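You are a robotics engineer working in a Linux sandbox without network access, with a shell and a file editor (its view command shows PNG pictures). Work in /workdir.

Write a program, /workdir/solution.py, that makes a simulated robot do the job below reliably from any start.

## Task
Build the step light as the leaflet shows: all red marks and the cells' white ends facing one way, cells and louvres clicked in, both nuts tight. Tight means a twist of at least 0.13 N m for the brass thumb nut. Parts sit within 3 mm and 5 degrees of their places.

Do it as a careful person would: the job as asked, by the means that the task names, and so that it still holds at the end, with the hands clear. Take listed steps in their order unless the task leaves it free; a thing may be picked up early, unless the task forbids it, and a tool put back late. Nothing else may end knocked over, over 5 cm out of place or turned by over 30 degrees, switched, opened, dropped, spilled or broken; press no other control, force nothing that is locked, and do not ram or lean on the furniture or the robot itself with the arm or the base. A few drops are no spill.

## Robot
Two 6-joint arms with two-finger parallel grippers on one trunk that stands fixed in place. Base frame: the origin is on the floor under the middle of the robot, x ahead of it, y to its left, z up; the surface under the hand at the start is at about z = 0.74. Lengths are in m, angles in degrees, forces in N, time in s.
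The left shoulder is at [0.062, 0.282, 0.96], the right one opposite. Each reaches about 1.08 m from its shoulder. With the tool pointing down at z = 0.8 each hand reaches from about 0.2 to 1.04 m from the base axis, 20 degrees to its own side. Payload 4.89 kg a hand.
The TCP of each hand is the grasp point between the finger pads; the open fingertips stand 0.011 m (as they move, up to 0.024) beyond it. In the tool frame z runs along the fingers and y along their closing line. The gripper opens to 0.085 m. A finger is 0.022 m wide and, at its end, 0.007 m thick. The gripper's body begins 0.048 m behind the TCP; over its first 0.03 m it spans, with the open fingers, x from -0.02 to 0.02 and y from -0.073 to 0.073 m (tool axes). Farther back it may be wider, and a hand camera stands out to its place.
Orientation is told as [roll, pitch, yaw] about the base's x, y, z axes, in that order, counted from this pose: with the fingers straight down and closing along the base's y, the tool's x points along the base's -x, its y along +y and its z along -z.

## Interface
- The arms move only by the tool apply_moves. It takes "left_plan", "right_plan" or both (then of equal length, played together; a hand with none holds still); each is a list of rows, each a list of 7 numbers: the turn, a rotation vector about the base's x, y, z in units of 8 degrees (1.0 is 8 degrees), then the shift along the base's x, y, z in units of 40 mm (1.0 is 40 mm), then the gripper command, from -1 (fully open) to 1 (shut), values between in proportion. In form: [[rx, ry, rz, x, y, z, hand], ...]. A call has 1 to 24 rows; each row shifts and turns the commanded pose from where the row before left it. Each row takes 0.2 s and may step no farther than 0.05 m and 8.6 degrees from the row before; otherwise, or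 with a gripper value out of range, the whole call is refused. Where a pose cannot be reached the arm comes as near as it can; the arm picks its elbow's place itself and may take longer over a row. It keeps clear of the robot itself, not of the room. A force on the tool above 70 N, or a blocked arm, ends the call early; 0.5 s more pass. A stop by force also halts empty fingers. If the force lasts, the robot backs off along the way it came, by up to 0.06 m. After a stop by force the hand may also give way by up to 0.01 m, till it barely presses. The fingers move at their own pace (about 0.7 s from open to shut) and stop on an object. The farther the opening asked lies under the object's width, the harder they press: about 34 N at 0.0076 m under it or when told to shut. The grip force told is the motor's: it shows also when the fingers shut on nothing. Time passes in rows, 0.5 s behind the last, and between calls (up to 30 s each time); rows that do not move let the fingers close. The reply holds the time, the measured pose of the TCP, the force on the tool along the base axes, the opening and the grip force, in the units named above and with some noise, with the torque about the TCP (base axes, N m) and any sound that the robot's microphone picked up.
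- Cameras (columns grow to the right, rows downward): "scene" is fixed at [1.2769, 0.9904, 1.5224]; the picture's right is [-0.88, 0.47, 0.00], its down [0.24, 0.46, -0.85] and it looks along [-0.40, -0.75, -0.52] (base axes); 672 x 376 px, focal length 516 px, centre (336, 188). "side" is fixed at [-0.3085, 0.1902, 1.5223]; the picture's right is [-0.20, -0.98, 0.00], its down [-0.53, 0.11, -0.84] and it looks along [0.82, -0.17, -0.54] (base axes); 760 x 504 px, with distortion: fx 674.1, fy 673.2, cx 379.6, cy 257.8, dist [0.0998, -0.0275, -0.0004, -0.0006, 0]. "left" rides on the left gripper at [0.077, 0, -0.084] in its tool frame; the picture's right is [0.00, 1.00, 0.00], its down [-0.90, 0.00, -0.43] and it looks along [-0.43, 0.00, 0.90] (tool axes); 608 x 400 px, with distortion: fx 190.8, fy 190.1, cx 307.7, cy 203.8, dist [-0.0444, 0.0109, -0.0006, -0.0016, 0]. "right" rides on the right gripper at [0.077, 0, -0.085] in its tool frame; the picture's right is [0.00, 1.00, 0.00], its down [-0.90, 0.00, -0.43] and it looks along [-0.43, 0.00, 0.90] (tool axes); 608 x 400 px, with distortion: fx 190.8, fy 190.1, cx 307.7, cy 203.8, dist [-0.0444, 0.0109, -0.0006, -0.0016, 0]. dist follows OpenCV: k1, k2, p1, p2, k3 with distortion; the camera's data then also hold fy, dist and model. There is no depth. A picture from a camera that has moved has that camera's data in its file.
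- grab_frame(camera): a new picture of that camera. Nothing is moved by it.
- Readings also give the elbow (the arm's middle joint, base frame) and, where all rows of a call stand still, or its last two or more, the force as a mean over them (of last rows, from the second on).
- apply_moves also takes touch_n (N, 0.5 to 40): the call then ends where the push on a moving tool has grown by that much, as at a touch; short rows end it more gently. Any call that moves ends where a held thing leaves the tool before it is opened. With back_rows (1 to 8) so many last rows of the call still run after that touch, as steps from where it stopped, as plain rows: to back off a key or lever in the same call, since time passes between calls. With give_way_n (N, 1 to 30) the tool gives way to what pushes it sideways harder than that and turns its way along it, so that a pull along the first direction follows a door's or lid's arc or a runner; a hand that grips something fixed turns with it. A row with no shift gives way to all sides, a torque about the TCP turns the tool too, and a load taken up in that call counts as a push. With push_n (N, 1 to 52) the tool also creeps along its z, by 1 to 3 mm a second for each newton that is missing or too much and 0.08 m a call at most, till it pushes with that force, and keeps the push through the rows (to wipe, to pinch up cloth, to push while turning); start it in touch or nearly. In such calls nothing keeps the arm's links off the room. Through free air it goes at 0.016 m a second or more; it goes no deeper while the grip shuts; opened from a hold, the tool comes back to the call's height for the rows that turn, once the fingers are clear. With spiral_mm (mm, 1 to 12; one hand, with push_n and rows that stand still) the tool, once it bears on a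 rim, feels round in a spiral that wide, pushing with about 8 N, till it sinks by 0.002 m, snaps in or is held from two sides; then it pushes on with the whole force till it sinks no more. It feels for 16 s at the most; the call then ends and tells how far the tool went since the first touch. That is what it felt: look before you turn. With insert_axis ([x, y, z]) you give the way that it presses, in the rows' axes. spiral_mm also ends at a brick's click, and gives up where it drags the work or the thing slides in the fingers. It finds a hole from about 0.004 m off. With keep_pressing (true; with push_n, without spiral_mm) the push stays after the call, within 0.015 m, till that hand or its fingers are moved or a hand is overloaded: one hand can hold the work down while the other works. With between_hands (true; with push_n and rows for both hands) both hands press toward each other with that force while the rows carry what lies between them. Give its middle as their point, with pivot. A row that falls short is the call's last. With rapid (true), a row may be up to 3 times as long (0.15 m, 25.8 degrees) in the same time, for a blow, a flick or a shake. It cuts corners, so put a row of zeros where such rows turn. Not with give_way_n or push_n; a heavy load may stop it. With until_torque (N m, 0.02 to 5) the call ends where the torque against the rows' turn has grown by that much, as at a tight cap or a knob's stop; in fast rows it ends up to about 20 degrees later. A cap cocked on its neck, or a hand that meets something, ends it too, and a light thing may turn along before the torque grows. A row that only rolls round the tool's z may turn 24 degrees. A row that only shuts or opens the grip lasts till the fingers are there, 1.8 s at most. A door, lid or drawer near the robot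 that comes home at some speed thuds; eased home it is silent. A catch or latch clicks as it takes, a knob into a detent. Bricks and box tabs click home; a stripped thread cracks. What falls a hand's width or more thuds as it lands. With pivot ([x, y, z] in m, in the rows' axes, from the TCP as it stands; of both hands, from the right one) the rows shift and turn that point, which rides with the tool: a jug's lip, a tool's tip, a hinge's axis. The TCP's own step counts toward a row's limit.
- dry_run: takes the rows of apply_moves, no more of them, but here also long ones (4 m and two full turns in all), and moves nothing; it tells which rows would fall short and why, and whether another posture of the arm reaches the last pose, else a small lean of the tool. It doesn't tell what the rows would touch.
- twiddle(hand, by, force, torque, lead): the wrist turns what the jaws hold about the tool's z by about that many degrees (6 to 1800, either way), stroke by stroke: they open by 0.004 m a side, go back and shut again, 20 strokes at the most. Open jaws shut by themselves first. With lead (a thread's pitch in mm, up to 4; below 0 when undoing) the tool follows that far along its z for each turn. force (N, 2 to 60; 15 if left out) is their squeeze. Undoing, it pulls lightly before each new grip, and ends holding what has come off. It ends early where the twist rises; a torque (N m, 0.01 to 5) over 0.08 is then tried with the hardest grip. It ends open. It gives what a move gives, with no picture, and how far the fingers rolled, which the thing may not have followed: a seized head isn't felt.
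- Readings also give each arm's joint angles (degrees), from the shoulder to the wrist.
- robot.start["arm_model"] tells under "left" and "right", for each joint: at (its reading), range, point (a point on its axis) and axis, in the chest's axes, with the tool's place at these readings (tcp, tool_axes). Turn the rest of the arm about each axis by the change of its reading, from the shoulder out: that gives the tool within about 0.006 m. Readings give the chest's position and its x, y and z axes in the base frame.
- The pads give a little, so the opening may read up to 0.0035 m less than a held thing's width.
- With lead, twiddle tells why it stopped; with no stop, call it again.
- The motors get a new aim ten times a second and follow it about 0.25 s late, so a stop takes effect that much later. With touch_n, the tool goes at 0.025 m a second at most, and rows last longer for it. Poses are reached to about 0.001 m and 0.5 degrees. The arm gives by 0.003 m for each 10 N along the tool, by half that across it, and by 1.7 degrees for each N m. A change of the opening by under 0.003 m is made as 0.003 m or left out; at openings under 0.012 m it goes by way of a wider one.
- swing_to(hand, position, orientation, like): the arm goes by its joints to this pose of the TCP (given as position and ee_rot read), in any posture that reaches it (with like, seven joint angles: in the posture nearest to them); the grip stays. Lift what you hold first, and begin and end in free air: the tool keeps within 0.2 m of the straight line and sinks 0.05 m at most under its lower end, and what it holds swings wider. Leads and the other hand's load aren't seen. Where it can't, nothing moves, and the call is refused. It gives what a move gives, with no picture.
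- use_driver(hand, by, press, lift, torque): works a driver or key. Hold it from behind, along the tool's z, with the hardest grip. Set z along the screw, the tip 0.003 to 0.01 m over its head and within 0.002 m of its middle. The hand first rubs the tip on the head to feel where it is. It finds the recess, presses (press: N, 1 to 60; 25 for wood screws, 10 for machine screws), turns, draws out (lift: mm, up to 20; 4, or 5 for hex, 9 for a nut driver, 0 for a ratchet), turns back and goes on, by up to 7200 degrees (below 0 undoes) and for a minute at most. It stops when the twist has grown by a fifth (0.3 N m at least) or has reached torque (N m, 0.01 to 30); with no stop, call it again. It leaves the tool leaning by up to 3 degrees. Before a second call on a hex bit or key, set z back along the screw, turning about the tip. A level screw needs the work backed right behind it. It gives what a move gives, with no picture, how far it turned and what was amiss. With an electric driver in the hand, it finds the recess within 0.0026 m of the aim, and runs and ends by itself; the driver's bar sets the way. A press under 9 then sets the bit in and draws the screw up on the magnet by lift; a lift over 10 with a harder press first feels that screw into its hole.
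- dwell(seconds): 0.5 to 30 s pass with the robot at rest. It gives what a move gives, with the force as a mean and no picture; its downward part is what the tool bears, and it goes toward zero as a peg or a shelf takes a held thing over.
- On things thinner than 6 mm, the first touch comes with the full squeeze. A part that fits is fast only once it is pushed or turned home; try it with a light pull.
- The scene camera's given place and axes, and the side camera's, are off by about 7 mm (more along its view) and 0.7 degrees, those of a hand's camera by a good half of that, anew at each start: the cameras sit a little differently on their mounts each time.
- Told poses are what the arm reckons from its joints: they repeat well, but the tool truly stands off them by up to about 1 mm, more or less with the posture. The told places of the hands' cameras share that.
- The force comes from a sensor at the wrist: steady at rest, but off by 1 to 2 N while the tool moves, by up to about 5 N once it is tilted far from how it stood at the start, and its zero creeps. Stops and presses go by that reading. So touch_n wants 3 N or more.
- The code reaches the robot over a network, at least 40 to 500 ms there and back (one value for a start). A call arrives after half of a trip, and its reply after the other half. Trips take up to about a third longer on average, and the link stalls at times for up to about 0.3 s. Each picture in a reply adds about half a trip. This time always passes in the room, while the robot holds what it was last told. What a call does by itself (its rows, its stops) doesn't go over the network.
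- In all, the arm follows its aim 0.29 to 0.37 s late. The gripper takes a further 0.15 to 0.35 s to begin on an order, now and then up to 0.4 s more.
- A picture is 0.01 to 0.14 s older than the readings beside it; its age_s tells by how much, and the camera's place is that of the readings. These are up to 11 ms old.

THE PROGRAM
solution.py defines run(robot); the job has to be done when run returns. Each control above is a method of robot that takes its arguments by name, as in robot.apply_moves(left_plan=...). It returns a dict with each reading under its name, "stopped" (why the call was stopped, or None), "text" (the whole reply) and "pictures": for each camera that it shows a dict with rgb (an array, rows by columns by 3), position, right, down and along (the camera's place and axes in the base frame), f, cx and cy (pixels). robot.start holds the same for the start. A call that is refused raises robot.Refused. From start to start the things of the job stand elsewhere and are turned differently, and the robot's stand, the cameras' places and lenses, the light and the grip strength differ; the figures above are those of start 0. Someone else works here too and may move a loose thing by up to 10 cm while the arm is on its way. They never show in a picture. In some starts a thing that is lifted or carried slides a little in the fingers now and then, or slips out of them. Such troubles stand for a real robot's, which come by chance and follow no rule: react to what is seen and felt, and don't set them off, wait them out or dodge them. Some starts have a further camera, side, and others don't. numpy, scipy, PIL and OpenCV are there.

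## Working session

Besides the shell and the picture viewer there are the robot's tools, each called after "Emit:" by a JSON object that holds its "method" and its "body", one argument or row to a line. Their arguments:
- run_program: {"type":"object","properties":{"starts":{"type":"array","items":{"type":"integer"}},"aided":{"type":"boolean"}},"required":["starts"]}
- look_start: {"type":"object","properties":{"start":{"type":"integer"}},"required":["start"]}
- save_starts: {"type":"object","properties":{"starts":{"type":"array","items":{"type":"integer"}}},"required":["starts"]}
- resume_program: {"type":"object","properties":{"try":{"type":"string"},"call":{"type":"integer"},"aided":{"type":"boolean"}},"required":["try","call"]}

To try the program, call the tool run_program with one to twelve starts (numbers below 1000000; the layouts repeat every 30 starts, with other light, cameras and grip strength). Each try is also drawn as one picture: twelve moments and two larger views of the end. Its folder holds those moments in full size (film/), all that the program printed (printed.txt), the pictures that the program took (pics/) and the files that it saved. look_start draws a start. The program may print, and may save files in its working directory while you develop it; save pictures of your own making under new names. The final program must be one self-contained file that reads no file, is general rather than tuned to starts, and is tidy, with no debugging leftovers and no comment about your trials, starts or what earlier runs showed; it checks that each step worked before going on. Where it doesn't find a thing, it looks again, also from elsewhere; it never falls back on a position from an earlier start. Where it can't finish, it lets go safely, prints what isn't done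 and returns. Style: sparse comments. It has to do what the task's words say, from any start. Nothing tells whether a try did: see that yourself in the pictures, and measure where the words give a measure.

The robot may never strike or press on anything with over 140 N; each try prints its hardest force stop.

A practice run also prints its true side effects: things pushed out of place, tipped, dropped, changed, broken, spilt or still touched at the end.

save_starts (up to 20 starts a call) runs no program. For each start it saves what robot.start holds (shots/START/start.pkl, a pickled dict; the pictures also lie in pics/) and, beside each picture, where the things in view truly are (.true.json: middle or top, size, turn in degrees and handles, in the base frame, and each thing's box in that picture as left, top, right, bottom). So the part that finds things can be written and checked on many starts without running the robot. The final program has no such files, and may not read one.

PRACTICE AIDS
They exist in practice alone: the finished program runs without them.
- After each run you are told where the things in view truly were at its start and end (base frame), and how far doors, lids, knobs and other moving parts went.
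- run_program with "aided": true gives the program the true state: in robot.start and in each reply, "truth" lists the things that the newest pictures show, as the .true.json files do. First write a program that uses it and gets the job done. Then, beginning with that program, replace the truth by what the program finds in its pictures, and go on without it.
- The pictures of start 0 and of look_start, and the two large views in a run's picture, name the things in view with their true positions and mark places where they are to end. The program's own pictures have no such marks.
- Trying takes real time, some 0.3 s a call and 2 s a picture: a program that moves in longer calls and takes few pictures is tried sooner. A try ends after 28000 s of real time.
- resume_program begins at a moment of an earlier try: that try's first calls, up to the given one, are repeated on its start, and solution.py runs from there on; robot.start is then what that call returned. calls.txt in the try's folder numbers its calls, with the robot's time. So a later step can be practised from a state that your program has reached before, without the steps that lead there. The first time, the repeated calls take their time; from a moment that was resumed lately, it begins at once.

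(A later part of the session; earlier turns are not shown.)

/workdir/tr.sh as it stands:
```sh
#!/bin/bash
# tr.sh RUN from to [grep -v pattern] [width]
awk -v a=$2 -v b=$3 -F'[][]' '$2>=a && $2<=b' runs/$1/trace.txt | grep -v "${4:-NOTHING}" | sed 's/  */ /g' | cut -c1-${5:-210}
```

```bash
cd /workdir && cat stats.py; python3 stats.py 022 400
```

```text
import sys,glob,re,collections
# per-run summary of lowerings and troubles
for d in sorted(glob.glob(f'runs/{sys.argv[1]}_start*'),key=lambda s:int(s.split('start')[1])):
    try: L=open(d+'/trace.txt').read().split('\n')
    except OSError: print(d,'no trace'); continue
    out=[];cur=None;t=0
    for l in L:
        m=re.search(r' t=([\d.]+)',l)
        if m: t=m.group(1)
        m=re.search(r'LOWER .* (\w+)@(-?\d+)',l)
        if m: cur=m.group(1)[:3]
        m=re.search(r'lower -> (\w+) \[(.*)\]',l)
        if m: out.append(cur+('' if m.group(1)=='True' else '!%.0f'%float(m.group(2).split()[2])))
        m=re.search(r'^\[(\d+)\] TROUBLE in (?:fill|make_workable) (.*)',l)
        if m: out.append('<%s:%s>'%(m.group(1),'SLIP' if 'left the tool' in l else m.group(2).replace('the ','')[:44]))
        if 'INJECT' in l: out.append('INJ')
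        if 'Traceback' in l: out.append('CRASH')
        if re.search(r'\] (RELAY|SLIDE|RESCUE)',l): out.append(re.search(r'\] (\w+)',l).group(1).lower())
    o=[]
    for x in out:
        if o and o[-1][0]==x: o[-1][1]+=1
        else: o.append([x,1])
    s=' '.join(x if n==1 else f'{x}x{n}' for x,n in o)
    print(d[5:],f't={t}',open(d+'/printed.txt').read().strip().split('\n')[-1][:50],'|',s[:int(sys.argv[2]) if len(sys.argv)>2 else 420])
022_start84 t=1114.1 The step light is built. | celx3 boa ref slide len cov lou!4 loux2 relay lou!4x2 lou!5 lou relay lou nut nut!10 nut
022_start85 t=1219.7 The step light is built. | celx3 boa ref slide len cov lou lou!3 loux2 relay lou nut!10 nutx2
022_start86 t=1391.3 The step light is built. | celx3 boa ref slide len cov loux2 lou!3 <275:louvre has slid in fingers> loux2 nut!10x5 <384:nut does not go in> nut <428:nut has slipped out of fingers> nut!10x2 nut!8 nut!10x2 <488:nut does not go in> nut!10x2 nut
022_start87 t=994.8 The step light is built. | celx3 boa ref!16 ref slide len cov loux2 <270:louvre has slipped out of fingers> loux2 nutx2
022_start88 t=1209.9 The step light is built. | celx3 boa slide ref slide len relay slide cov loux2 relayx2 lou relay lou nut relay nut
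022_start89 t=983.6 The step light is built. | celx3 boa ref slide len cov lou!3 loux2 <264:louvre is no longer under hand> loux2 nutx2
022_start90 t=1242.4 The step light is built. | celx3 boa ref len cov lou!6 lou!3 lou!6 lou!7x2 <252:louvre does not go in> lou!4 <281:louvre has slid in fingers> loux3 relay lou!5 <394:louvre has slid in fingers> <412:louvre has slid in fingers> lou nut!10x2 nutx2
022_start91 t=1086.7 The step light is built. | celx3 boa ref len cov lou lou!4x2 lou <269:louvre is no longer under hand> lou relay lou!4 lou nutx2
022_start92 t=700.0  | cel <78:cell has slid in fingers> celx2 boa ref!14 ref slide len cov <242:fingers did not get louvre> lou!4 <273:louvre has slid in fingers> <288:louvre has slipped out of fingers>
022_start93 t=968.5 Not done: louvre, louvre, louvre, louvre, nut, nut | celx3 boa ref slide len cov <211:louvre has slid in fingers> <229:louvre has slid in fingers> <247:louvre has slid in fingers> <265:louvre has slid in fingers> <283:louvre has slid in fingers> <301:louvre has slid in fingers> <319:louvre has slid in fingers> <337:louvre has slid in fingers> <355:louvre has slid in fingers> <373:louvre has slid in fingers> <391:louvre has slid in fingers> <409:louv
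022_start94 t=994.8 The step light is built. | celx3 boa ref len cov loux2 lou!4 lou <288:louvre is no longer under hand> lou nutx2
022_start95 t=1093.3 The step light is built. | celx3 boa ref slide len cov loux3 <282:louvre is no longer under hand> lou nutx2
```

```bash
cd /workdir && (dmesg 2>/dev/null | tail -5); cat /sys/fs/cgroup/memory.events /sys/fs/cgroup/memory.max /sys/fs/cgroup/memory.peak 2>/dev/null; free -m; ./tr.sh 022_start93 196 232 NOTHING 190
```

```text
               total        used        free      shared  buff/cache   available
Mem:            3984         360        3536          13         314        3624
Swap:              0           0           0
[196] apply l 2 t=426.2 [685.3 151.6 791.1] [0.2, 0.0, -42.7] F [-0.28, 0.2, 0.29] M [-0.1, -0.29, -0.02] w 58.0 31.0 
[196] lower -> True [-0.05 0.55 0.2 -0.12 -0.01 0.04]
[197] apply l 2 t=428.0 [685.3 151.7 791. ] [0.2, 0.0, -42.7] F [-0.27, -0.1, 0.12] M [-0.02, -0.05, -0.01] w 67.7 0.0 
[198] apply l 5 t=429.9 [684.9 151.2 828.3] [0.2, 0.0, -42.7] F [-0.44, -0.5, -0.34] M [0.05, -0.04, -0.04] w 67.7 0.0 
[199] apply l 3 t=431.5 [685.5 153.4 828.6] [-0.3, -0.1, -42.7] F [-0.28, -0.48, -0.38] M [0.07, -0.08, -0.04] w 67.7 0.1 
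[200] frame left # 54
[200] fit 64 cover [54] [686.3 153.42 758.5 -43.01 -0.01 -0.01] d [ 0.22 0.22 0.5 -0. -0.02 0. ] sup 0.91 n 191 err [0.06 0.03 0.03]
[200] seated True
[200] fit 65 cover [54] [686.24 153.49 757.99 -43. 0. 0. ] d [ 0.13 0.22 0. -0. -0. 0. ] sup 0.90 n 191 err [0.05 0.03 0.03]
[200] doubt 0.08
[200] play [0.13 0.22 0. ]
[200] FILL louvre@-54
[200] PICK louvre[ 849.56 158.89 740. -135.63 0. 0. ] left cost 3.2 hold [ 0. 0. 22.17 0. 0. 0. ]
[201] apply l 16 t=436.3 [849.8 158.9 840.6] [0.4, 0.0, -135.8] F [-0.36, -0.57, 0.07] M [0.1, -0.13, -0.03] w 70.6 0.0 
[202] frame left # 55
[202] fit 66 louvre [55] [ 855.44 158.35 740. -134.34 -0. 0. ] d [ 0.1 -0.06 -0. 0. -0. 1.22] sup 0.98 n 92 err [0.09 0.08 0.24]
[203] apply l 3 t=438.4 [855.1 159. 828.3] [-0.2, 0.0, -134.2] F [-0.11, -0.01, 0.46] M [0.0, -0.06, -0.02] w 70.6 0.0 
[204] apply l 11 {'touch_n': 6} t=441.6 [855.3 157.7 778.5] [-0.2, 0.0, -134.2] F [-0.4, -0.4, 0.7] M [0.06, -0.05, -0.01] w 70.6 0.1 
[205] frame left # 56
[205] fit 67 louvre [56] [ 855.6 158.13 740. -134.37 -0. 0. ] d [ 0.05 0.28 0. -0. -0. -0.03] sup 1.00 n 92 err [0.07 0.05 0.19]
[205] fit 68 louvre [55, 56] [ 855.55 158.21 740. -134.36 -0. 0. ] d [-0.02 -0.1 0. 0. -0. 0.01] sup 0.99 n 184 err [0.06 0.05 0.15]
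[206] apply l 7 {'touch_n': 6} t=444.5 [855.6 157.9 762.7] [0.1, 0.0, -134.5] F [-0.4, -0.2, 1.0] M [0.02, -0.06, -0.01] w 70.6 0.1 
[207] apply l 2 t=447.1 [855.6 157.9 762.6] [0.1, 0.0, -134.5] F [-0.28, -0.32, 0.65] M [0.07, -0.08, -0.01] w 54.0 35.7 
[208] apply l 20 t=452.1 [727.1 196.8 834.6] [0.1, 0.0, -43.3] F [0.1, -0.27, 0.06] M [0.09, -0.01, -0.01] w 54.0 35.4 
[209] frame left # 57
[210] apply l 7 t=455.0 [644.9 109.6 834.8] [0.1, 0.0, -42.8] F [-0.38, -0.01, 0.27] M [0.02, 0.0, 0.0] w 54.0 35.1 
[211] frame left # 58
[211] fit 69 louvre [57] [728.74 198.04 812. -43.42 0.08 -0.02] d [ 0.54 2. -0.01 -0. 0. -0.07] sup 0.74 n 64 err [0.08 0.11 0.18]
[211] fit 70 louvre [58] [646.6 110.91 812.2 -42.97 0.1 -0.02] d [ 0.57 2.08 -0.01 -0. 0. -0.12] sup 0.76 n 63 err [0.08 0.11 0.19]
[211] TROUBLE in fill the louvre has slid in the fingers
[211] PRINT the louvre has slid in the fingers; trying again
[212] apply l 2 t=456.9 [644.9 109.6 834.8] [0.1, 0.0, -42.9] F [-0.06, 0.15, 0.18] M [-0.01, 0.0, 0.01] w 54.0 35.3 
[212] PUT_BACK left
[212] SET_DOWN left [ 855.55 158.21 740. -134.36 -0. 0. ]
[213] apply l 16 t=461.0 [855. 157.4 834.7] [-0.2, -0.1, -134.2] F [-0.03, -0.34, 0.18] M [0.03, -0.02, -0.01] w 54.0 35.2 
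[214] apply l 14 {'touch_n': 5} t=464.8 [855.7 159.1 770.6] [0.1, 0.0, -134.5] F [-0.2, -0.2, 0.2] M [0.01, -0.01, -0.01] w 54.0 36.2 
[215] apply l 7 {'touch_n': 5} t=467.2 [855.8 158.7 762.4] [0.1, 0.0, -134.5] F [-1.2, 0.2, 4.6] M [-0.02, -0.04, -0.02] w 54.0 35.3 
[216] apply l 2 t=468.5 [856.3 159.6 762.2] [0.1, -0.1, -134.5] F [-0.2, -0.3, 0.9] M [0.0, -0.03, -0.01] w 54.0 36.0 
[217] apply l 2 t=470.3 [856.3 159.6 762.2] [0.1, 0.0, -134.5] F [-0.46, -0.2, 0.88] M [0.06, -0.08, 0.0] w 64.4 0.0 
[218] apply l 7 t=472.7 [856. 159.6 830.1] [0.1, -0.1, -134.5] F [-0.17, -0.18, 0.06] M [0.02, 0.01, -0.03] w 64.4 0.0 
[218] FILL louvre@-54
[218] PICK louvre[ 856.43 159.68 740. -134.5 0. 0. ] left cost 3.1 hold [ 0. 0. 22.17 0. 0. 0. ]
[219] apply l 3 t=474.3 [856.2 159.7 840.6] [0.1, 0.0, -134.5] F [-0.34, 0.01, 0.16] M [0.05, -0.09, -0.02] w 70.6 0.0 
[220] frame left # 59
[220] fit 71 louvre [59] [ 858.09 158.46 740. -134.66 -0. 0. ] d [ 0.06 -1.29 -0. -0. -0. 1.31] sup 0.92 n 92 err [0.11 0.08 0.27]
[221] apply l 3 t=476.4 [857.7 158.3 828.4] [0.1, -0.1, -135.0] F [-0.06, -0.23, 0.8] M [0.03, -0.02, -0.01] w 70.6 0.1 
[222] apply l 11 {'touch_n': 6} t=479.5 [857.8 158.2 777.6] [0.1, 0.2, -134.6] F [0.3, -0.1, 0.6] M [-0.01, 0.05, -0.03] w 70.6 0.1 
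[223] frame left # 60
[223] fit 72 louvre [60] [ 857.94 157.98 740. -134.61 -0. 0. ] d [ 0.44 0.22 0. -0. -0. 0.05] sup 1.00 n 92 err [0.07 0.05 0.19]
[223] fit 73 louvre [59, 60] [ 857.96 158.12 740. -134.68 -0. 0. ] d [-0.11 -0.07 0. 0. -0. -0.07] sup 0.97 n 184 err [0.06 0.04 0.16]
[224] apply l 7 {'touch_n': 6} t=482.4 [857.9 158.2 762.7] [0.1, 0.3, -134.6] F [0.2, -0.3, 0.7] M [0.02, 0.03, -0.03] w 70.6 0.1 
[225] apply l 2 t=484.3 [857.9 158.2 762.8] [0.1, 0.3, -134.6] F [0.03, -0.25, 0.65] M [-0.01, -0.01, -0.03] w 54.4 28.3 
[226] apply l 20 t=489.3 [727.4 197.4 835.8] [0.0, 0.4, -43.0] F [0.12, 0.06, 0.28] M [0.03, 0.07, -0.03] w 54.4 28.9 
[227] frame left # 61
[228] apply l 7 t=492.1 [644.9 109.3 834.7] [-0.3, 0.3, -43.0] F [-0.3, -0.14, 0.25] M [0.05, -0.01, -0.03] w 54.4 29.3 
[229] frame left # 62
[229] fit 74 louvre [61] [729.11 198.47 812.99 -43.71 0.04 0.1 ] d [ 0.54 1.96 -0.01 0.01 0. -0.68] sup 0.71 n 65 err [0.09 0.13 0.2 ]
[229] fit 75 louvre [62] [646.64 110.34 811.88 -43.65 -0.21 0.25] d [ 0.56 2.07 -0.01 0.01 0. -0.66] sup 0.78 n 65 err [0.09 0.12 0.19]
[229] TROUBLE in fill the louvre has slid in the fingers
[229] PRINT the louvre has slid in the fingers; trying again
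[230] apply l 2 t=494.0 [644.9 109.4 834.7] [-0.3, 0.3, -43.0] F [-0.08, -0.06, 0.05] M [-0.01, 0.01, -0.03] w 54.4 28.7 
[230] PUT_BACK left
[230] SET_DOWN left [ 857.96 158.12 740. -134.68 -0. 0. ]
[231] apply l 16 t=498.1 [857.7 158.9 834.4] [0.1, 0.2, -134.5] F [-0.17, 0.02, 0.07] M [0.04, -0.06, -0.04] w 54.4 28.6 
[232] apply l 14 {'touch_n': 5} t=502.0 [857.5 157.5 770.9] [0.1, 0.2, -134.5] F [-0.2, -0.4, 0.3] M [0.05, -0.03, 0.0] w 54.4 29.0 
```

```bash
cd /workdir && cat src/30_shot.py src/50_see.py
```

```text
PLAN_FOCAL, PLAN_HALF = 190.0, 380


def camera_pose(picture):
    return frame([picture["right"], picture["down"], picture["along"]], 1000 * np.array(picture["position"]))


def blocked(eye, points, solids, slack=1.0):
    """Which of the points lie behind one of the solids, each a pose and its boxes."""
    hidden = np.zeros(len(points), bool)
    for T, boxes in solids:
        back = inv(T)
        start = apply(back, eye)
        rays = (apply(back, points) - start).astype(np.float32)
        stop = 1 - slack / np.linalg.norm(rays, axis=1)
        slope = 1 / np.where(rays == 0, np.float32(1e-9), rays).T
        for low, high in boxes:
            a = (low - start).astype(np.float32)[:, None] * slope
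            b = (high - start).astype(np.float32)[:, None] * slope
            enter, leave = np.minimum(a, b).max(0), np.maximum(a, b).min(0)
            hidden |= (enter < leave) & (enter < stop) & (leave > 0)
    return hidden


def grown(boxes, by):
    return [b + np.outer([-1, 1], by) for b in boxes]


class Shot:
    """A picture of a hand's camera, with its colours taken relative to the table's wood."""

    def __init__(self, picture, hand):
        self.hand, self.opening = hand, hand.opening
        self.tool = camera_pose(picture) @ inv(hand.mount)
        self.tool[:3, 3] = hand.at[:3, 3]
        self.focal = np.array([picture["f"], picture.get("fy", picture["f"])])
        self.centre = np.array([picture["cx"], picture["cy"]]) - 0.5
        self.dist = picture.get("dist", np.zeros(5))
        rgb = picture["rgb"].astype(np.float32)
        logs = np.log(cv2.GaussianBlur(rgb, (0, 0), 0.7) + 5)
        tone = np.dstack([logs[..., 0] - logs[..., 1], logs[..., 2] - logs[..., 1], logs.mean(2)])
        warmth = tone[..., 0] - tone[..., 1]
        wood = (warmth > 0.35) & (tone[..., 0] > 0.03) & (tone[..., 2] > 3.7)
        usual = np.median(tone[wood], axis=0) if wood.sum() > 500 else np.float32([0.2, -0.33, 4.7])
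        local = usual
        for blur in (16, 7):
            wood = (abs(tone - local) < [0.05, 0.09, 0.7]).all(2) & (abs(tone - usual) < [0.07, 0.13, 1.0]).all(2)
            sums = np.dstack([tone * wood[..., None], wood]).astype(np.float32)
            sums = cv2.resize(sums, None, fx=0.25, fy=0.25, interpolation=cv2.INTER_AREA)
            sums = cv2.resize(cv2.GaussianBlur(sums, (0, 0), blur), tone.shape[1::-1])
            local = (sums[..., :3] + 0.03 * local) / (sums[..., 3:] + 0.03)
        self.tone = (tone - local).astype(np.float32)
        gain = np.exp([0.2 - usual[0], 0.0, -0.33 - usual[1]]) * 120 / np.exp(usual[2])
        self.rgb = rgb * gain.astype(np.float32)
        self.masked = [(self.tool @ hand.load.in_hand, hand.load.kind)] if hand.load else []
        self.plan_view = None

    @property
    def camera(self):
        return self.tool @ self.hand.mount @ self.hand.lens_fix

    def project(self, points, camera=None):
        q = apply(inv(self.camera if camera is None else camera), points)
        x, y = np.clip(q[:, :2].T / np.maximum(q[:, 2], 1e-3), -2.5, 2.5)
        k1, k2, p1, p2, k3 = self.dist
        r2 = x * x + y * y
        bulge = 1 + r2 * (k1 + r2 * (k2 + r2 * k3))
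        u = x * bulge + 2 * p1 * x * y + p2 * (r2 + 2 * x * x)
        v = y * bulge + p1 * (r2 + 2 * y * y) + 2 * p2 * x * y
        return np.c_[u, v] * self.focal + self.centre

    def sees(self, points, solids=(), margin=2.0):
        pixels = self.project(points)
        rows, columns = self.rgb.shape[:2]
        inside = (pixels > 4).all(1) & (pixels < [columns - 5, rows - 50]).all(1)
        own = (self.tool, grown(gripper_boxes(self.opening), margin))
        inside[inside] = ~blocked(self.camera[:3, 3], points[inside], [own, *solids])
        return inside

    def materials(self):
        """The picture redrawn as from straight above: a map for each material, and one of what is seen."""
        if self.plan_view is None:
            hidden = np.zeros(self.rgb.shape[:2], np.uint8)
            for T, boxes in [(self.tool, gripper_boxes(self.opening))] + [(U, kind.boxes) for U, kind in self.masked]:
                for b in grown(boxes, 3):
                    cv2.fillConvexPoly(hidden, cv2.convexHull(self.project(apply(T, corners(b))).astype(np.int32)), 1)
            hidden[[0, 1, -2, -1]] = hidden[:, [0, 1, -2, -1]] = hidden[-55:] = 1
            lens = np.array([[self.focal[0], 0, self.centre[0]], [0, self.focal[1], self.centre[1]], [0, 0, 1]])
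            upright = np.array([[PLAN_FOCAL, 0, PLAN_HALF], [0, PLAN_FOCAL, PLAN_HALF], [0, 0, 1.0]])
            turn = np.diag([1.0, -1.0, -1.0]) @ self.camera[:3, :3]
            size = (2 * PLAN_HALF + 1,) * 2
            pixels = np.dstack(cv2.initUndistortRectifyMap(lens, np.array(self.dist), turn, upright, size, cv2.CV_32F))
            pixels = np.nan_to_num(pixels).clip(-9, 9999)
            seen = 1 - sample(hidden, pixels, cv2.INTER_NEAREST).astype(np.float32)
            seen[[0, -1]] = seen[:, [0, -1]] = 0
            self.plan_view = {name: m * seen for name, m in materials_of(sample(self.tone, pixels)).items()}
            self.plan_view["seen"] = seen
        return self.plan_view

    def plan_index(self, x, y, z):
        eye = self.camera[:3, 3]
        scale = np.float32(PLAN_FOCAL / np.maximum(eye[2] - z, 20))
        column = ((x - np.float32(eye[0])) * scale + (PLAN_HALF + 0.5)).astype(np.int32).clip(0, 2 * PLAN_HALF)
        row = ((np.float32(eye[1]) - y) * scale + (PLAN_HALF + 0.5)).astype(np.int32).clip(0, 2 * PLAN_HALF)
        return row * (2 * PLAN_HALF + 1) + column


def ramp(value, zero, one):
    return np.clip((value - zero) / (one - zero), 0, 1)


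def materials_of(tone):
    red, blue, light = np.moveaxis(tone, -1, 0)
    wood = ramp(abs(red), 0.13, 0.06) * ramp(abs(blue), 0.2, 0.1)
    grey = ramp(abs(red + 0.18), 0.2, 0.1) * ramp(abs(blue - 0.29), 0.22, 0.11)
    found = dict(wood=wood * ramp(light, -1.1, -0.7), grey=grey,
                 white=grey * ramp(light, -0.25, 0.1),
                 paper=ramp(abs(red + 0.15), 0.14, 0.08) * ramp(blue, 0.08, 0.16) * ramp(light, -0.6, -0.25),
                 black=ramp(light, 0.1, -0.35) * ramp(blue, 0.03, 0.17) * ramp(red, -0.5, -0.35),
                 green=ramp(red, -0.22, -0.38) * ramp(blue, 0.32, 0.2),
                 blue=ramp(red, -0.22, -0.36) * ramp(blue, 0.3, 0.42),
                 red=ramp(red, 0.03, 0.25) * ramp(blue, -0.05, 0.08),
                 brass=ramp(blue, -0.15, -0.35) * ramp(abs(red - 0.05), 0.3, 0.2))
    return {name: m.astype(np.float32) for name, m in found.items()}


def sample(image, pixels, how=cv2.INTER_LINEAR):
    pixels = pixels.astype(np.float32)
    return cv2.remap(image, pixels[..., 0], pixels[..., 1], how, borderMode=cv2.BORDER_REPLICATE)


def share(material, points, shots, poses):
    """How many of the spots show the material, from 0 to 1, for each of the poses."""
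    x, y, z = np.moveaxis(np.float32(poses[..., :3, :]) @ np.float32(np.c_[points, np.ones(len(points))].T), -2, 0)
    found = seen = 0.0
    for shot in shots:
        index = shot.plan_index(x, y, z)
        found = found + shot.materials()[material.lstrip("-")].ravel()[index].sum(-1)
        seen = seen + shot.materials()["seen"].ravel()[index].sum(-1)
    if material[0] == "-":
        found = seen - found
    doubt = 0.35 * np.maximum(len(points) - seen, 0)
    return (found + 0.3 * doubt) / (seen + doubt)


def placings(x, y, z, yaws):
    """Level poses for each place (rows) and yaw (columns)."""
    poses = np.tile(np.float32(twist(np.outer(yaws, [0, 0, 0, 0, 0, 1]))), (len(x), 1, 1, 1))
    poses[..., 0, 3], poses[..., 1, 3], poses[..., 2, 3] = x[:, None], y[:, None], z
    return poses


def likeness(kind, shots, poses, clutter=0.0):
    """How well the pictures fit the part in each pose. With clutter, what lies round it counts for less."""
    score = 1.0
    for k, (material, points) in enumerate(kind.looks):
        floor = clutter if k and (material == "wood" or material[0] == "-") else 0.0
        score = score * (floor + (1 - floor) * share(material, points, shots, poses)) ** (0.5 if material == "red" else 1)
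    return score ** (3 / len(kind.looks))


def search(kind, shots, centre, radius, z, most=1, least=0.3, clutter=0.0):
    """The likeliest level poses of the kind within the radius, as (likeness, pose), the best first."""
    step = max(2.0, min(kind.size[:2].min() / 6, 12))
    x, y = [g.ravel() + c for g, c in zip(np.meshgrid(*[np.arange(-radius, radius + 1, step)] * 2), centre)]
    keep = np.hypot(x - centre[0], y - centre[1]) <= radius
    for material, points, enough in kind.hints:
        keep[keep] = share(material, points, shots, placings(x[keep], y[keep], z, [0]))[:, 0] > enough
    x, y = x[keep], y[keep]
    turn = min(12.0, np.degrees(2.5 * step / kind.size[:2].max()))
    yaws = np.arange(0, max(kind.period, 1), turn)
    if not len(x):
        return []
    scores = np.vstack([likeness(kind, shots, placings(x[k:k + 400], y[k:k + 400], z, yaws), clutter) for k in range(0, len(x), 400)])
    best, found = scores.max(1), []
    for _ in range(most + 2):
        i = best.argmax()
        if best[i] < 0.5 * least:
            break
        fx, fy = [g.ravel() + c for g, c in zip(np.meshgrid(*[np.linspace(-step, step, 7)] * 2), (x[i], y[i]))]
        fine_yaws = yaws[scores[i].argmax()] + (np.linspace(-turn, turn, 9) if kind.period else np.zeros(1))
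        fine = likeness(kind, shots, placings(fx, fy, z, fine_yaws), clutter)
        weight = np.maximum(fine - 0.93 * fine.max(), 1e-12)
        weight /= weight.sum()
        if fine.max() >= least:
            found.append((fine.max(), pose(weight.sum(1) @ fx, weight.sum(1) @ fy, z, weight.sum(0) @ fine_yaws)))
        best[np.hypot(x - x[i], y - y[i]) < max(kind.size[:2].min(), kind.size[:2].max() / 2)] = 0
    return sorted(found, key=lambda f: -f[0])[:most]


def settle(kind, shots, T):
    """The likeliest pose near a guess, at any height and slant, as (likeness, pose)."""
    middle, random = pose(z=kind.size[2] / 2), np.random.default_rng(0)
    mean, spread = np.zeros(6), np.diag(np.square([6, 6, 6, 0.01 if kind.rolls else 12, 12, 8]))
    for _ in range(14):
        tries = random.multivariate_normal(mean, spread, 600)
        poses = T @ middle @ twist(tries) @ inv(middle)
        scores = likeness(kind, shots, poses, 0.5) * poses[:, 2, 2] * (poses[:, 2, 3] > TABLE - 2)
        best = tries[scores.argsort()[-70:]]
        mean, spread = best.mean(0), 0.4 * spread + 0.6 * np.cov(best.T)
    return np.sort(scores)[-70], T @ middle @ twist(mean) @ inv(middle)


def search_askew(kind, shots, centre, radius):
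    """Where pictures from different sides show the kind, however it has fallen, as (likeness, pose), the best first."""
    rough = [f for z in range(0, 55, 6) for f in search(kind, shots, centre, radius, TABLE + z, 5, 0.15, 0.5)]
    found = []
    for _, T in sorted(rough, key=lambda f: -f[0]):
        if len(found) < 8 and all(apart(T, U) > 16 for _, U in found):
            found.append(settle(kind, shots, T))
    return sorted(found, key=lambda f: -f[0])


def side_shown(plate, shots, T):
    """The plate or its back, whichever the pictures show."""
    material, plain = plate.looks[0]
    return plate.back if share(material, plate.features, shots, T) > 0.6 * share(material, plain, shots, T) else plate


class EdgeView:
    """A part's edges as one picture should show them, and the picture's gradients across them."""

    def __init__(self, kind, T, shot, solids, span):
        self.shot = shot
        rows = kind.edges(apply(inv(T), shot.camera[:3, 3]))
        masked = [(U, grown(other.boxes, 1.5)) for U, other in shot.masked if other is not kind]
        rows = rows[shot.sees(apply(T, rows[:, :3]), [(T, kind.boxes[1:]), *solids, *masked])]
        self.points, self.count = rows[:, :3], len(rows)
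        if not self.count:
            return
        self.pixels = shot.project(apply(T, self.points))
        along = shot.project(apply(T, self.points + 0.1 * rows[:, 3:6])) - self.pixels
        along /= np.linalg.norm(along, axis=1, keepdims=True) + 1e-9
        outward = shot.project(apply(T, self.points + 0.01 * rows[:, 6:9])) - self.pixels
        self.normal = along[:, ::-1] * [1, -1]
        self.normal *= np.where((self.normal * outward).sum(1) < 0, -1, 1)[:, None]
        steps = np.arange(-span - 0.75, span + 0.76, 0.25)
        across = self.pixels[:, None] + steps[:, None] * self.normal[:, None]
        colours = sum(sample(shot.rgb, across + k * along[:, None], cv2.INTER_CUBIC) for k in (-1, 0, 1)) / 3
        profile = np.einsum("nsc,nc->ns", colours, rows[:, 9:12])
        self.rise = cv2.GaussianBlur(profile[:, 6:] - profile[:, :-6], (0, 1), 1.2)
        self.steps = steps[3:-3]

    def offsets(self, T, camera=None):
        """How far each sample would lie from where it was laid, along its normal."""
        return ((self.shot.project(apply(T, self.points), camera) - self.pixels) * self.normal).sum(1)

    def slopes(self, T):
        return np.stack([(self.offsets(T @ twist(0.01 * e)) - self.offsets(T)) / 0.01 for e in np.eye(6)], 1)

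    def camera_slopes(self, T):
        return np.stack([(self.offsets(T, self.shot.camera @ twist(0.01 * e)) - self.offsets(T)) / 0.01 for e in np.eye(6)], 1)

    def match(self, width):
        """The offset of the edge found for each sample, and its weight."""
        rise, i = self.rise, np.arange(self.count)
        peak = (rise[:, 1:-1] >= rise[:, :-2]) & (rise[:, 1:-1] > rise[:, 2:])
        k = 1 + (peak * np.maximum(rise, 0)[:, 1:-1] * np.exp(-0.5 * (self.steps[1:-1] / width) ** 2)).argmax(1)
        a, b, c = rise[i, k - 1], rise[i, k], rise[i, k + 1]
        offset = self.steps[k] + 0.25 * np.clip(0.5 * (a - c) / np.minimum(a - 2 * b + c, -1e-6), -1, 1)
        return offset, ramp(b, 3, 14) * peak[i, k - 1]


class Fit:
    """A part's pose from its edges. Spread is how far the guess may be off in each of the part's six freedoms."""

    def __init__(self, kind, guess, shots, spread, solids=(), sweep=None):
        self.pose, self.support, self.count, self.error = guess, 0.0, 0, np.array(spread, float)
        lay = lambda span: [v for v in (EdgeView(kind, self.pose, s, solids, span) for s in shots) if v.count]
        if sweep is not None:
            self.sweep(lay(16), sweep)
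        stiffness, fringe = np.diag(1 / np.r_[spread, 0.15] ** 2), 0.0
        for width in (2.5, 1.8, 1.2, 1.0, 0.8, 0.8):
            self.views = lay(np.ceil(2 * width))
            if not self.views:
                return
            slopes = np.vstack([np.c_[v.slopes(self.pose), np.ones(v.count)] for v in self.views])
            offset, strength = np.hstack([v.match(width) for v in self.views])
            state = np.r_[untwist(inv(guess) @ self.pose), 0.0]
            change = np.r_[np.zeros(6), fringe]
            for _ in range(4):
                miss = offset - slopes @ change
                weight = strength / (1 + (miss / (0.45 * width)) ** 2) / 0.5 ** 2
                normal = slopes.T @ (slopes * weight[:, None]) + stiffness
                change = np.linalg.solve(normal, slopes.T @ (weight * offset) - stiffness @ state)
            self.pose, fringe = self.pose @ twist(change[:6]), change[6]
        self.count = len(miss)
        self.support = float(np.mean((abs(miss) < 0.8) * np.sqrt(strength)))
        self.error = np.sqrt(np.diag(np.linalg.inv(normal)))[:6]

    def sweep(self, views, ranges):
        """Tries a grid of poses round the guess and keeps the one whose edges rise most."""
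        if not views:
            return
        slopes = np.vstack([v.slopes(self.pose) for v in views])
        rise = np.vstack([np.sqrt(ramp(v.rise, 3, 40)) for v in views])
        counts = np.clip(np.ceil(np.array(ranges) * np.percentile(abs(slopes), 90, axis=0)), 0, 10).astype(int)
        grid = np.array(list(itertools.product(*[np.linspace(-r, r, 2 * n + 1) if n else [0] for r, n in zip(ranges, counts)])))
        index = np.rint((grid @ slopes.T - views[0].steps[0]) * 4).astype(int).clip(0, rise.shape[1] - 1)
        self.pose = self.pose @ twist(grid[rise[np.arange(len(rise)), index].sum(1).argmax()])


ON_TABLE = (3.0, 3.0, 0.01, 0.01, 0.01, 4.0)
CALIBRATION_VIEWS = [pose(20, 0, 100), pose(60, 0, 170), pose(30, 60, 95), pose(10, -50, 95, pitch=-20),
                     pose(0, 70, 100, yaw=90), pose(0, -70, 100, yaw=-90)]


def fit_askew(kind, guess, shots, solids):
    """Fits a part in all its freedoms, and lays it level where that fits as well."""
    spread = (3.0, 3.0, 3.0, 0.01 if kind.rolls else 5.0, 5.0, 4.0)
    fit = Fit(kind, guess, shots, spread, solids, sweep=(2, 2, 3, 0, 0, 2))
    heights = apply(fit.pose, corners(kind.boxes[0])[::2])[:, 2]
    middle = max(TABLE, heights.mean())
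    z = min((TABLE, TABLE + kind.lies_at), key=lambda z: abs(middle - z))
    level = Fit(kind, levelled(fit.pose, z), shots, ON_TABLE, solids)
    flat = np.ptp(heights) < 2.0 or middle < TABLE + 0.8
    if (flat and abs(middle - z) < 1.2) or (abs(heights - z).max() < 7 and level.support > fit.support - 0.06):
        return level
    return Fit(kind, levelled(fit.pose, middle), shots, ON_TABLE, solids) if flat else fit


def calibrate(hand, thing, guess, shots, solids):
    """Finds how the hand's camera truly sits, and where a part lies, from pictures of it. Returns whether they agree."""
    kind, T, fringe = thing.kind, guess, 0.0
    stiffness = np.diag(1 / np.array([30, 30, 0.01, 0.01, 0.01, 30, 4, 4, 4, 0.6, 0.6, 0.6, 0.15]) ** 2)
    loose = (4.0, 4.0, 4.0, 0.6, 0.6, 4.0)
    seen = [Fit(kind, T, [shot], loose, solids, sweep=(6, 6, 4, 0, 0, 2)) for shot in shots]
    targets = [(view, view.offsets(fit.pose)) for fit in seen if fit.support > 0.5 for view in fit.views]
    if len(targets) < 4:
        return False
    for width in (None, None, 1.2, 1.0, 0.8, 0.8):
        if width:
            views = [v for v in (EdgeView(kind, T, shot, solids, 3) for shot in shots) if v.count]
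            offset, strength = np.hstack([v.match(width) for v in views])
        else:
            views = [view for view, _ in targets]
            offset = np.hstack([found - view.offsets(T) for view, found in targets])
            strength = np.ones(len(offset))
        slopes = np.vstack([np.c_[v.slopes(T), v.camera_slopes(T), np.ones(v.count)] for v in views])
        state = np.r_[untwist(inv(guess) @ T), untwist(hand.lens_fix), 0.0]
        change = np.r_[np.zeros(12), fringe]
        for _ in range(6):
            miss = offset - slopes @ change
            weight = strength / (1 + (miss / (0.45 * (width or 3))) ** 2) / 0.5 ** 2
            normal = slopes.T @ (slopes * weight[:, None]) + stiffness
            change = np.linalg.solve(normal, slopes.T @ (weight * offset) - stiffness @ state)
        T, hand.lens_fix, fringe = T @ twist(change[:6]), hand.lens_fix @ twist(change[6:12]), change[12]
    hand.calibrated = np.mean((abs(miss) < 0.8) * np.sqrt(strength)) > 0.6
    if hand.calibrated:
        thing.pose = T
    else:
        hand.lens_fix = np.eye(4)
    return hand.calibrated
```

```bash
cd /workdir && grep -h "tuned" runs/022_start*/trace.txt | sed 's/  */ /g' | cut -c1-170; grep -v "apply\|frame" runs/022_start93/trace.txt | sed 's/  */ /g' | cut -c1-150 | sed -n 26,130p | grep -B0 -A0 "fit\|lower\|PICK" | awk 'NR<=80'
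```

```text
[27] tuned True [-1.88 -1.79 -2.65 -0.45 -0.46 -0.19] housing[533.66 121.41 740. 38.63 -0. 0. ] cover[ 828.94 3.15 740. -143.39 0. 0. ]
[41] tuned True [-3.4 0.31 -0.58 0.08 0.15 0.08] housing[533.57 121.34 740. 38.41 -0. -0. ] cover[ 828.94 3.15 740. -143.39 0. 0. ]
[27] tuned True [ 4.61 -2.38 -2.41 0.24 0.16 0.11] housing[731.3 144.44 740. -35.36 -0. -0. ] cover[ 818.41 -20.71 740. -138.23 0. 0. ]
[42] tuned True [ 2.05 3.37 -4.74 0.13 0.07 -0.28] housing[731.78 143.86 740. -35.15 0. -0. ] cover[ 818.41 -20.71 740. -138.23 0. 0. ]
[27] tuned True [-1.16 2.19 -0.82 0.17 -0. 0.1 ] housing[ 746.07 161.47 740. -155.82 0. -0. ] cover[ 881.29 -118.78 740. -136.75 0. 0. ]
[42] tuned True [ 0.49 -0.27 4.5 0.33 0.22 -0.33] housing[ 745.89 161.38 740. -155.61 -0. 0. ] cover[ 881.29 -118.78 740. -136.75 0. 0. ]
[27] tuned True [ 4.34 -0.34 1.68 -0.2 0.24 -0.46] housing[ 707.37 197.2 740. -118.94 0. -0. ] cover[ 847.38 -13.88 740. -123.5 0. 0. ]
[42] tuned True [ 0.84 -2.27 -3.2 0. -0.34 0.4 ] housing[ 707.29 197.12 740. -119.09 -0. 0. ] cover[ 847.38 -13.88 740. -123.5 0. 0. ]
[24] tuned True [ 2.74 3.05 -2.08 0.07 -0.42 -0.56] housing[788.28 214.75 740. -92.61 -0. -0. ] cover[971.73 19.87 740. 78.59 0. 0. ]
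[39] tuned True [ 1.86 -0.65 -0.1 -0.28 0.32 -0.16] housing[788.18 215.13 740. -92.24 0. 0. ] cover[971.73 19.87 740. 78.59 0. 0. ]
[27] tuned True [ 0.23 0.96 -4.71 0.21 -0.1 -0.19] housing[694.98 85.78 740. -60.81 0. -0. ] cover[938.34 -27.39 740. 138.17 0. 0. ]
[38] tuned True [-2.23 2.48 -9.31 0.4 0.04 0.17] housing[694.9 85.57 740. -60.67 -0. 0. ] cover[938.34 -27.39 740. 138.17 0. 0. ]
[27] tuned True [ 2.99 4.68 0.91 -0.28 -0.01 0.2 ] housing[642.19 76.45 740. 141.08 0. -0. ] cover[ 799.43 -23.19 740. -139.41 0. 0. ]
[41] tuned True [ 2.3 -0.79 4.7 0.23 0.33 0.08] housing[642.1 76.72 740. 141.52 0. 0. ] cover[ 799.43 -23.19 740. -139.41 0. 0. ]
[24] tuned True [ 4.43 -0.46 2.85 0.08 -0.23 -0.15] housing[740.64 169.28 740. 78.8 -0. 0. ] cover[ 848.89 26.94 740. -155.14 0. 0. ]
[39] tuned True [ 1.71 2.36 -2.66 0.06 0.04 0.41] housing[740.62 169.53 740. 78.71 0. -0. ] cover[ 848.89 26.94 740. -155.14 0. 0. ]
[27] tuned True [-4.11 -2.42 2.75 0.11 -0.46 0.05] housing[ 705.12 201.24 740. -147.07 -0. -0. ] cover[857.79 -1.03 740. 24.7 0. 0. ]
[42] tuned True [-1.06 -3.03 -0.09 0.09 -0.42 -0.02] housing[ 705.47 201.07 740. -146.9 0. -0. ] cover[857.79 -1.03 740. 24.7 0. 0. ]
[27] tuned True [-0.44 3.4 8.57 -0.25 -0.5 0.34] housing[685.66 154.06 740. -43.14 0. 0. ] cover[ 800.26 1.34 740. -123.34 0. 0. ]
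[41] tuned True [-6.15 -2.05 9.05 0.12 -0.14 -0.62] housing[685.76 151.54 740. -42.51 0. -0. ] cover[ 800.26 1.34 740. -123.34 0. 0. ]
[27] tuned True [-0.26 2.35 -4.01 -0.05 -0.34 0.4 ] housing[716.87 140.44 740. 143.03 0. 0. ] cover[ 883.93 -105.76 740. -128.18 0. 0. ]
[42] tuned True [-1.04 -0.97 2.04 -0.38 0.33 -0.03] housing[716.88 140.31 740. 143.25 0. 0. ] cover[ 883.93 -105.76 740. -128.18 0. 0. ]
[27] tuned True [ 0.29 -2.7 -5.41 0.1 -0.53 0.12] housing[ 659.65 134.14 740. -171.64 -0. 0. ] cover[801.37 -42.9 740. -78.57 0. 0. ]
[41] tuned True [ 3.46 0.23 -0.26 -0.09 -0.04 0.05] housing[ 659.31 134.14 740. -171.57 0. -0. ] cover[801.37 -42.9 740. -78.57 0. 0. ]
[41] PICK cell[ 591.72 54.96 746. -111.85 0. 0. ] right cost 0.9 hold [ 0. 0. 26.75 180. 0. 0. ]
[44] fit 12 cell [18] [ 593.92 53.6 746. -110.97 -0. 0. ] d [ 2.5 0.02 -0. -0. -0. 0.56] sup 0.81 n 104 err [0.13 0.08 0.32]
[47] fit 13 cell [19] [ 594. 53.49 746. -111.58 -0. 0. ] d [ 0.08 0.11 -0. -0. 0. -0.61] sup 0.73 n 103 err [0.12 0.07 0.29]
[47] fit 14 cell [18, 19] [ 593.93 53.52 746. -111.23 -0. 0. ] d [-0.01 -0.08 -0. 0. -0. 0.34] sup 0.77 n 207 err [0.09 0.05 0.22]
[53] fit 15 cell [20] [644.17 107.74 812.3 -43.02 0.12 -0.06] d [-0.16 0.1 -0. -0. -0.01 -0.04] sup 0.98 n 46 err [0.11 0.1 0.27]
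[53] fit 16 cell [21] [726.43 195.91 812.1 -42.6 0.12 -0.06] d [-0.24 0.13 -0. -0. -0.01 -0.13] sup 0.97 n 45 err [0.11 0.11 0.29]
[53] fit 17 rim [20, 21] [686.09 151.59 740. -42.46 0. -0. ] d [ 0.21 0.25 -0. 0. -0. 0.04] sup 0.93 n 117 err [0.11 0.06 0.06]
--
[60] lower -> True [-0. -0.39 -0.2 -0.2 -0.19 -0.16]
--
[63] PICK cell[ 631.27 39.65 746. -111.23 0. 0. ] right cost 1.0 hold [ 0. 0. 26.75 180. 0. 0. ]
[65] fit 18 cell [23] [ 633.11 38.12 746. -111.2 -0. 0. ] d [ 2.2 0.6 -0. -0. -0. 0.71] sup 0.82 n 104 err [0.13 0.08 0.32]
[68] fit 19 cell [24] [ 632.84 37.96 746. -111.16 -0. 0. ] d [ 0.24 -0.19 -0. 0. -0. 0.04] sup 0.76 n 103 err [0.12 0.06 0.26]
[68] fit 20 cell [23, 24] [ 632.96 38.03 746. -111.14 -0. 0. ] d [-0.11 0.08 -0. -0. -0. 0.02] sup 0.77 n 207 err [0.09 0.05 0.2 ]
[74] fit 21 cell [25] [646.72 107.66 811.79 -42.77 0.15 -0.09] d [-0.15 0.17 -0.01 -0. -0.01 -0.1 ] sup 0.99 n 46 err [0.1 0.11 0.29]
[74] fit 22 cell [26] [726.2 195.56 812.39 -42.78 -0.2 0.2 ] d [-0.12 0.16 -0. -0. -0.01 -0.11] sup 0.98 n 46 err [0.11 0.11 0.29]
[74] fit 23 rim [25, 26] [686.08 151.55 740. -42.51 0. -0. ] d [ 0.02 -0.03 -0. 0. -0. -0.04] sup 1.00 n 116 err [0.1 0.06 0.06]
--
[81] lower -> True [-0.29 -0. 1.89 0.3 0.01 0.19]
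--
[84] PICK cell[ 670.31 24.14 746. -109.57 0. 0. ] right cost 1.1 hold [ 0. 0. 26.75 180. 0. 0. ]
[86] fit 24 cell [28] [ 672. 22.85 746. -111.26 0. -0. ] d [ 2.16 0.61 -0. -0. 0. 0.58] sup 0.84 n 104 err [0.13 0.08 0.31]
[89] fit 25 cell [29] [ 672.28 23.09 746. -111.52 -0. 0. ] d [-0.33 0.17 -0. -0. -0. -0.26] sup 0.77 n 103 err [0.11 0.06 0.25]
[89] fit 26 cell [28, 29] [ 672.16 22.95 746. -111.39 -0. 0. ] d [ 0.17 -0.06 0. 0. -0. 0.13] sup 0.80 n 207 err [0.09 0.05 0.2 ]
[95] fit 27 cell [30] [645.57 107.56 811.8 -43.02 -0. -0.13] d [-0.1 0.19 -0.01 -0. -0.01 -0.14] sup 0.97 n 46 err [0.11 0.11 0.29]
[95] fit 28 cell [31] [726.97 194.88 811.8 -42.55 -0.05 -0.08] d [-0.04 0.15 -0.01 -0. -0.01 -0.14] sup 0.87 n 46 err [0.11 0.11 0.3 ]
[95] fit 29 rim [30, 31] [686.13 151.46 740. -42.52 0. -0. ] d [ 0.1 -0.03 -0. 0. 0. -0.01] sup 1.00 n 115 err [0.09 0.06 0.06]
--
[102] lower -> True [ 0.03 -0.18 2.5 0.1 0.01 -0.02]
--
[105] PICK board[903.85 311.74 750. 49.71 0. 0. ] left cost 5.2 hold [ 0. 0. 17.83 0. 0. 0. ]
[108] fit 30 board [33] [903.51 311.99 750. 49.9 0. -0. ] d [-0.26 0.34 0. -0. -0. -0.18] sup 0.96 n 148 err [0.1 0.05 0.05]
[111] fit 31 board [34] [903.19 312.09 750. 49.87 -0. 0. ] d [-0.13 0.3 0. -0. 0. -0.03] sup 0.99 n 132 err [0.06 0.04 0.04]
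[111] fit 32 board [33, 34] [903.29 312.04 750. 49.88 -0. 0. ] d [ 0.03 -0.1 0. 0. 0. 0.02] sup 0.95 n 280 err [0.06 0.03 0.03]
[117] fit 33 board [35] [743.59 213.69 817.64 -42.78 0.07 -0.07] d [-0.16 2.36 0.04 -0. -0.33 -0.25] sup 0.73 n 101 err [0.35 0.08 0.09]
[117] fit 34 board [36] [632.54 92.62 817.12 -42.82 -0.22 0.06] d [-0.04 2.37 -0.07 0.04 0.1 -0.3 ] sup 0.77 n 101 err [0.19 0.05 0.06]
[117] fit 35 rim [35, 36] [685.97 153.5 740. -43.05 0. 0. ] d [-1.5 1.39 -0. 0. 0. -0.54] sup 0.91 n 123 err [0.09 0.06 0.06]
--
[124] lower -> True [ 0.02 0.42 -0.27 -0.36 0.09 0.05]
[128] fit 36 board [37] [686.03 153.55 765.65 -43.15 0.09 0.1 ] d [ 0.01 0.08 1.55 -0. 0.13 -0.1 ] sup 0.99 n 140 err [0.15 0.04 0.04]
--
[128] fit 37 rim [37] [685.92 154.06 740. -43.12 0. 0. ] d [-0.42 0.38 -0. -0. -0. -0.07] sup 1.00 n 159 err [0.08 0.04 0.04]
--
[128] PICK reflector[962.86 268.31 750. 50.06 0. 0. ] left cost 8.0 hold [-0.95 0. 19.7 0. 0. -5. ]
[130] fit 38 reflector [38] [958.57 265.96 750. 49.86 0. -0. ] d [-3.28 0. 0. 0. -0. 0.08] sup 0.99 n 148 err [0.09 0.04 0.05]
[133] fit 39 reflector [39] [958.46 266.17 750. 49.87 0. -0. ] d [ 0.09 0.22 0. -0. -0. 0.01] sup 0.98 n 148 err [0.05 0.03 0.03]
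[133] fit 40 reflector [38, 39] [958.53 266.11 750. 49.87 0. -0. ] d [ 0. -0.09 0. 0. -0. 0. ] sup 0.99 n 296 err [0.05 0.03 0.03]
[139] fit 41 reflector [40] [744.49 214.44 816.34 -43.2 -0.03 -0.08] d [-0.05 2.34 -0.07 -0.14 -0.02 0.04] sup 1.00 n 102 err [0.05 0.05 0.04]
[139] fit 42 reflector [41] [632.79 95.84 816.98 -43.15 -0.32 0.04] d [-0.02 2.36 0.08 -0.14 0.02 0.01] sup 1.00 n 101 err [0.05 0.05 0.04]
[139] fit 43 rim [40, 41] [685.39 154.29 740. -43.08 0. 0. ] d [-0.54 -0.19 -0. -0. 0. 0.04] sup 0.91 n 130 err [0.08 0.06 0.06]
--
[146] lower -> True [0.43 0.2 1.96 0.17 0.01 0.11]
[150] fit 44 reflector [42] [685.71 154.24 767.37 -43.21 0.05 0.05] d [ 0.27 0.19 0.07 -0. 0.07 -0.13] sup 1.00 n 140 err [0.1 0.04 0.04]
--
[150] fit 45 rim [42] [685.97 154.09 740. -43.04 0. 0. ] d [ 0.56 0.26 -0. 0. 0. 0.04] sup 1.00 n 148 err [0.08 0.04 0.04]
[150] fit 46 reflector [42] [685.7 154.25 767.3 -43.21 0. 0. ] d [-0.31 -0.07 -0. -0. 0. -0.17] sup 1.00 n 140 err [0.09 0.04 0.04]
--
[152] fit 47 lens [43] [1014.86 217.84 750. 49.85 0. -0. ] d [-0.66 0.72 0. -0. -0. 1.07] sup 0.99 n 134 err [0.12 0.05 0.05]
[159] fit 48 lens [44] [978.42 248.76 750. 49.79 0. -0. ] d [-1.44 -0.69 0. 0. -0. -0.83] sup 1.00 n 133 err [0.1 0.05 0.05]
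--
[159] PICK lens[978.42 248.76 750. 49.79 0. -0. ] left cost 18.0 hold [ -2.91 0. 22.4 0. 0. -15. ]
[161] fit 49 lens [45] [977.71 250.31 750. 49.86 0. -0. ] d [-1.33 -0.64 0. 0. -0. -0.08] sup 1.00 n 137 err [0.09 0.05 0.05]
[164] fit 50 lens [46] [977.41 250.63 750. 49.75 0. -0. ] d [ 0.05 0.43 0. 0. -0. -0.11] sup 1.00 n 148 err [0.05 0.03 0.03]
[164] fit 51 lens [45, 46] [977.47 250.58 750. 49.73 0. -0. ] d [-0.01 -0.08 0. -0. -0. -0.02] sup 0.95 n 286 err [0.04 0.03 0.03]
[170] fit 52 lens [47] [743.89 215.67 823.6 -43.21 4.65 4.85] d [-0.07 2.28 0.11 -0.1 -0.07 -0.31] sup 1.00 n 132 err [0.04 0.04 0.03]
[170] fit 53 lens [48] [632.03 95.69 822.88 -43.24 4.72 5.32] d [-0.06 2.32 0.2 -0.04 -0.06 -0.33] sup 1.00 n 132 err [0.04 0.04 0.03]
[170] fit 54 reflector [47, 48] [686.1 153.74 767.29 -43.26 -0. -0. ] d [ 0.64 -0.09 -0.01 -0. -0. -0.05] sup 0.97 n 206 err [0.1 0.05 0.05]
--
[177] lower -> True [ 0.37 0.42 0.32 0.25 0.24 -0.03]
[181] fit 55 lens [49] [686.62 153.89 777.52 -43.06 0.19 0.21] d [-0.03 0.4 0.23 -0. 0.28 0.04] sup 0.99 n 144 err [0.09 0.04 0.04]
--
[181] fit 56 rim [49] [685.86 154.1 739.99 -43.1 -0. -0. ] d [-0.73 0.02 -0. -0. -0. -0.01] sup 0.98 n 148 err [0.08 0.05 0.04]
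[181] fit 57 lens [49] [686.57 153.95 777.29 -43.06 0. -0. ] d [ 0.62 0.38 -0. -0. 0. 0.04] sup 0.99 n 144 err [0.08 0.04 0.04]
--
[181] PICK cover[ 804.47 -3.58 740. -123.84 0. 0. ] left cost 2.6 hold [ 0. 0. 33.32 0. 0. 0. ]
[183] fit 58 cover [50] [ 809.44 -4.32 740. -123.77 -0. 0. ] d [ 0.28 -0.17 0. 0. -0. 0.02] sup 0.92 n 223 err [0.06 0.04 0.04]
[186] fit 59 cover [51] [ 809.54 -4.23 740. -123.81 -0. 0. ] d [-0.14 0.03 0. -0. -0. -0.03] sup 0.83 n 180 err [0.04 0.04 0.04]
[186] fit 60 cover [50, 51] [ 809.51 -4.24 740. -123.79 -0. 0. ] d [ 0.03 -0.01 0. -0. -0. 0.01] sup 0.89 n 403 err [0.04 0.03 0.03]
[192] fit 61 cover [52] [631.61 97.06 812.66 -43.45 -0.09 0.15] d [-0.25 2.19 0.45 -0.3 0.01 -0.26] sup 0.85 n 104 err [0.11 0.1 0.04]
[192] fit 62 cover [53] [742.62 215.91 812.59 -43.5 -0.04 0.22] d [-0.35 2.17 0.18 -0.32 0.1 -0.27] sup 0.75 n 106 err [0.11 0.11 0.04]
```

```bash
cd /workdir && cat tmp/vf.py; python3 tmp/vf.py 022_start93 70
```

```text
import sys; sys.path.insert(0,'/workdir')
from dv import *
def fitview(run,i,which=None,sc=2.2,bx=(120,0,490,330),T=None):
    S=CACHE.setdefault(run,None) or logged(run); CACHE[run]=S
    f=pickle.load(open(f'runs/{run}/fits.pkl','rb'))[i]; K=KINDS[f['kind']]; out=[]
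    T=f['pose'] if T is None else T
    for j in (f['shots'] if which is None else [f['shots'][w] for w in which]):
        s=S[j]; v=EdgeView(K,T,s,f['solids'],3)
        im=crop(s.raw,bx,sc,0.75); d=ImageDraw.Draw(im)
        if v.count:
            off,w=v.match(1.0)
            for (u,q),o,ww in zip((v.pixels+0.5-bx[:2])*sc,off,w): d.ellipse([u-1,q-1,u+1,q+1],fill=(0,255,0) if abs(o)<0.8 and ww>0.3 else (255,0,255) if ww>0.3 else (0,255,255))
        out.append(im)
    return out
CACHE={}
if __name__=='__main__':
    ims=[];a=sys.argv[1:]
    for run,i in zip(a[::2],a[1::2]): ims+=fitview(run,int(i))[:2]
    mont(ims,2,'tmp/a.png')
```

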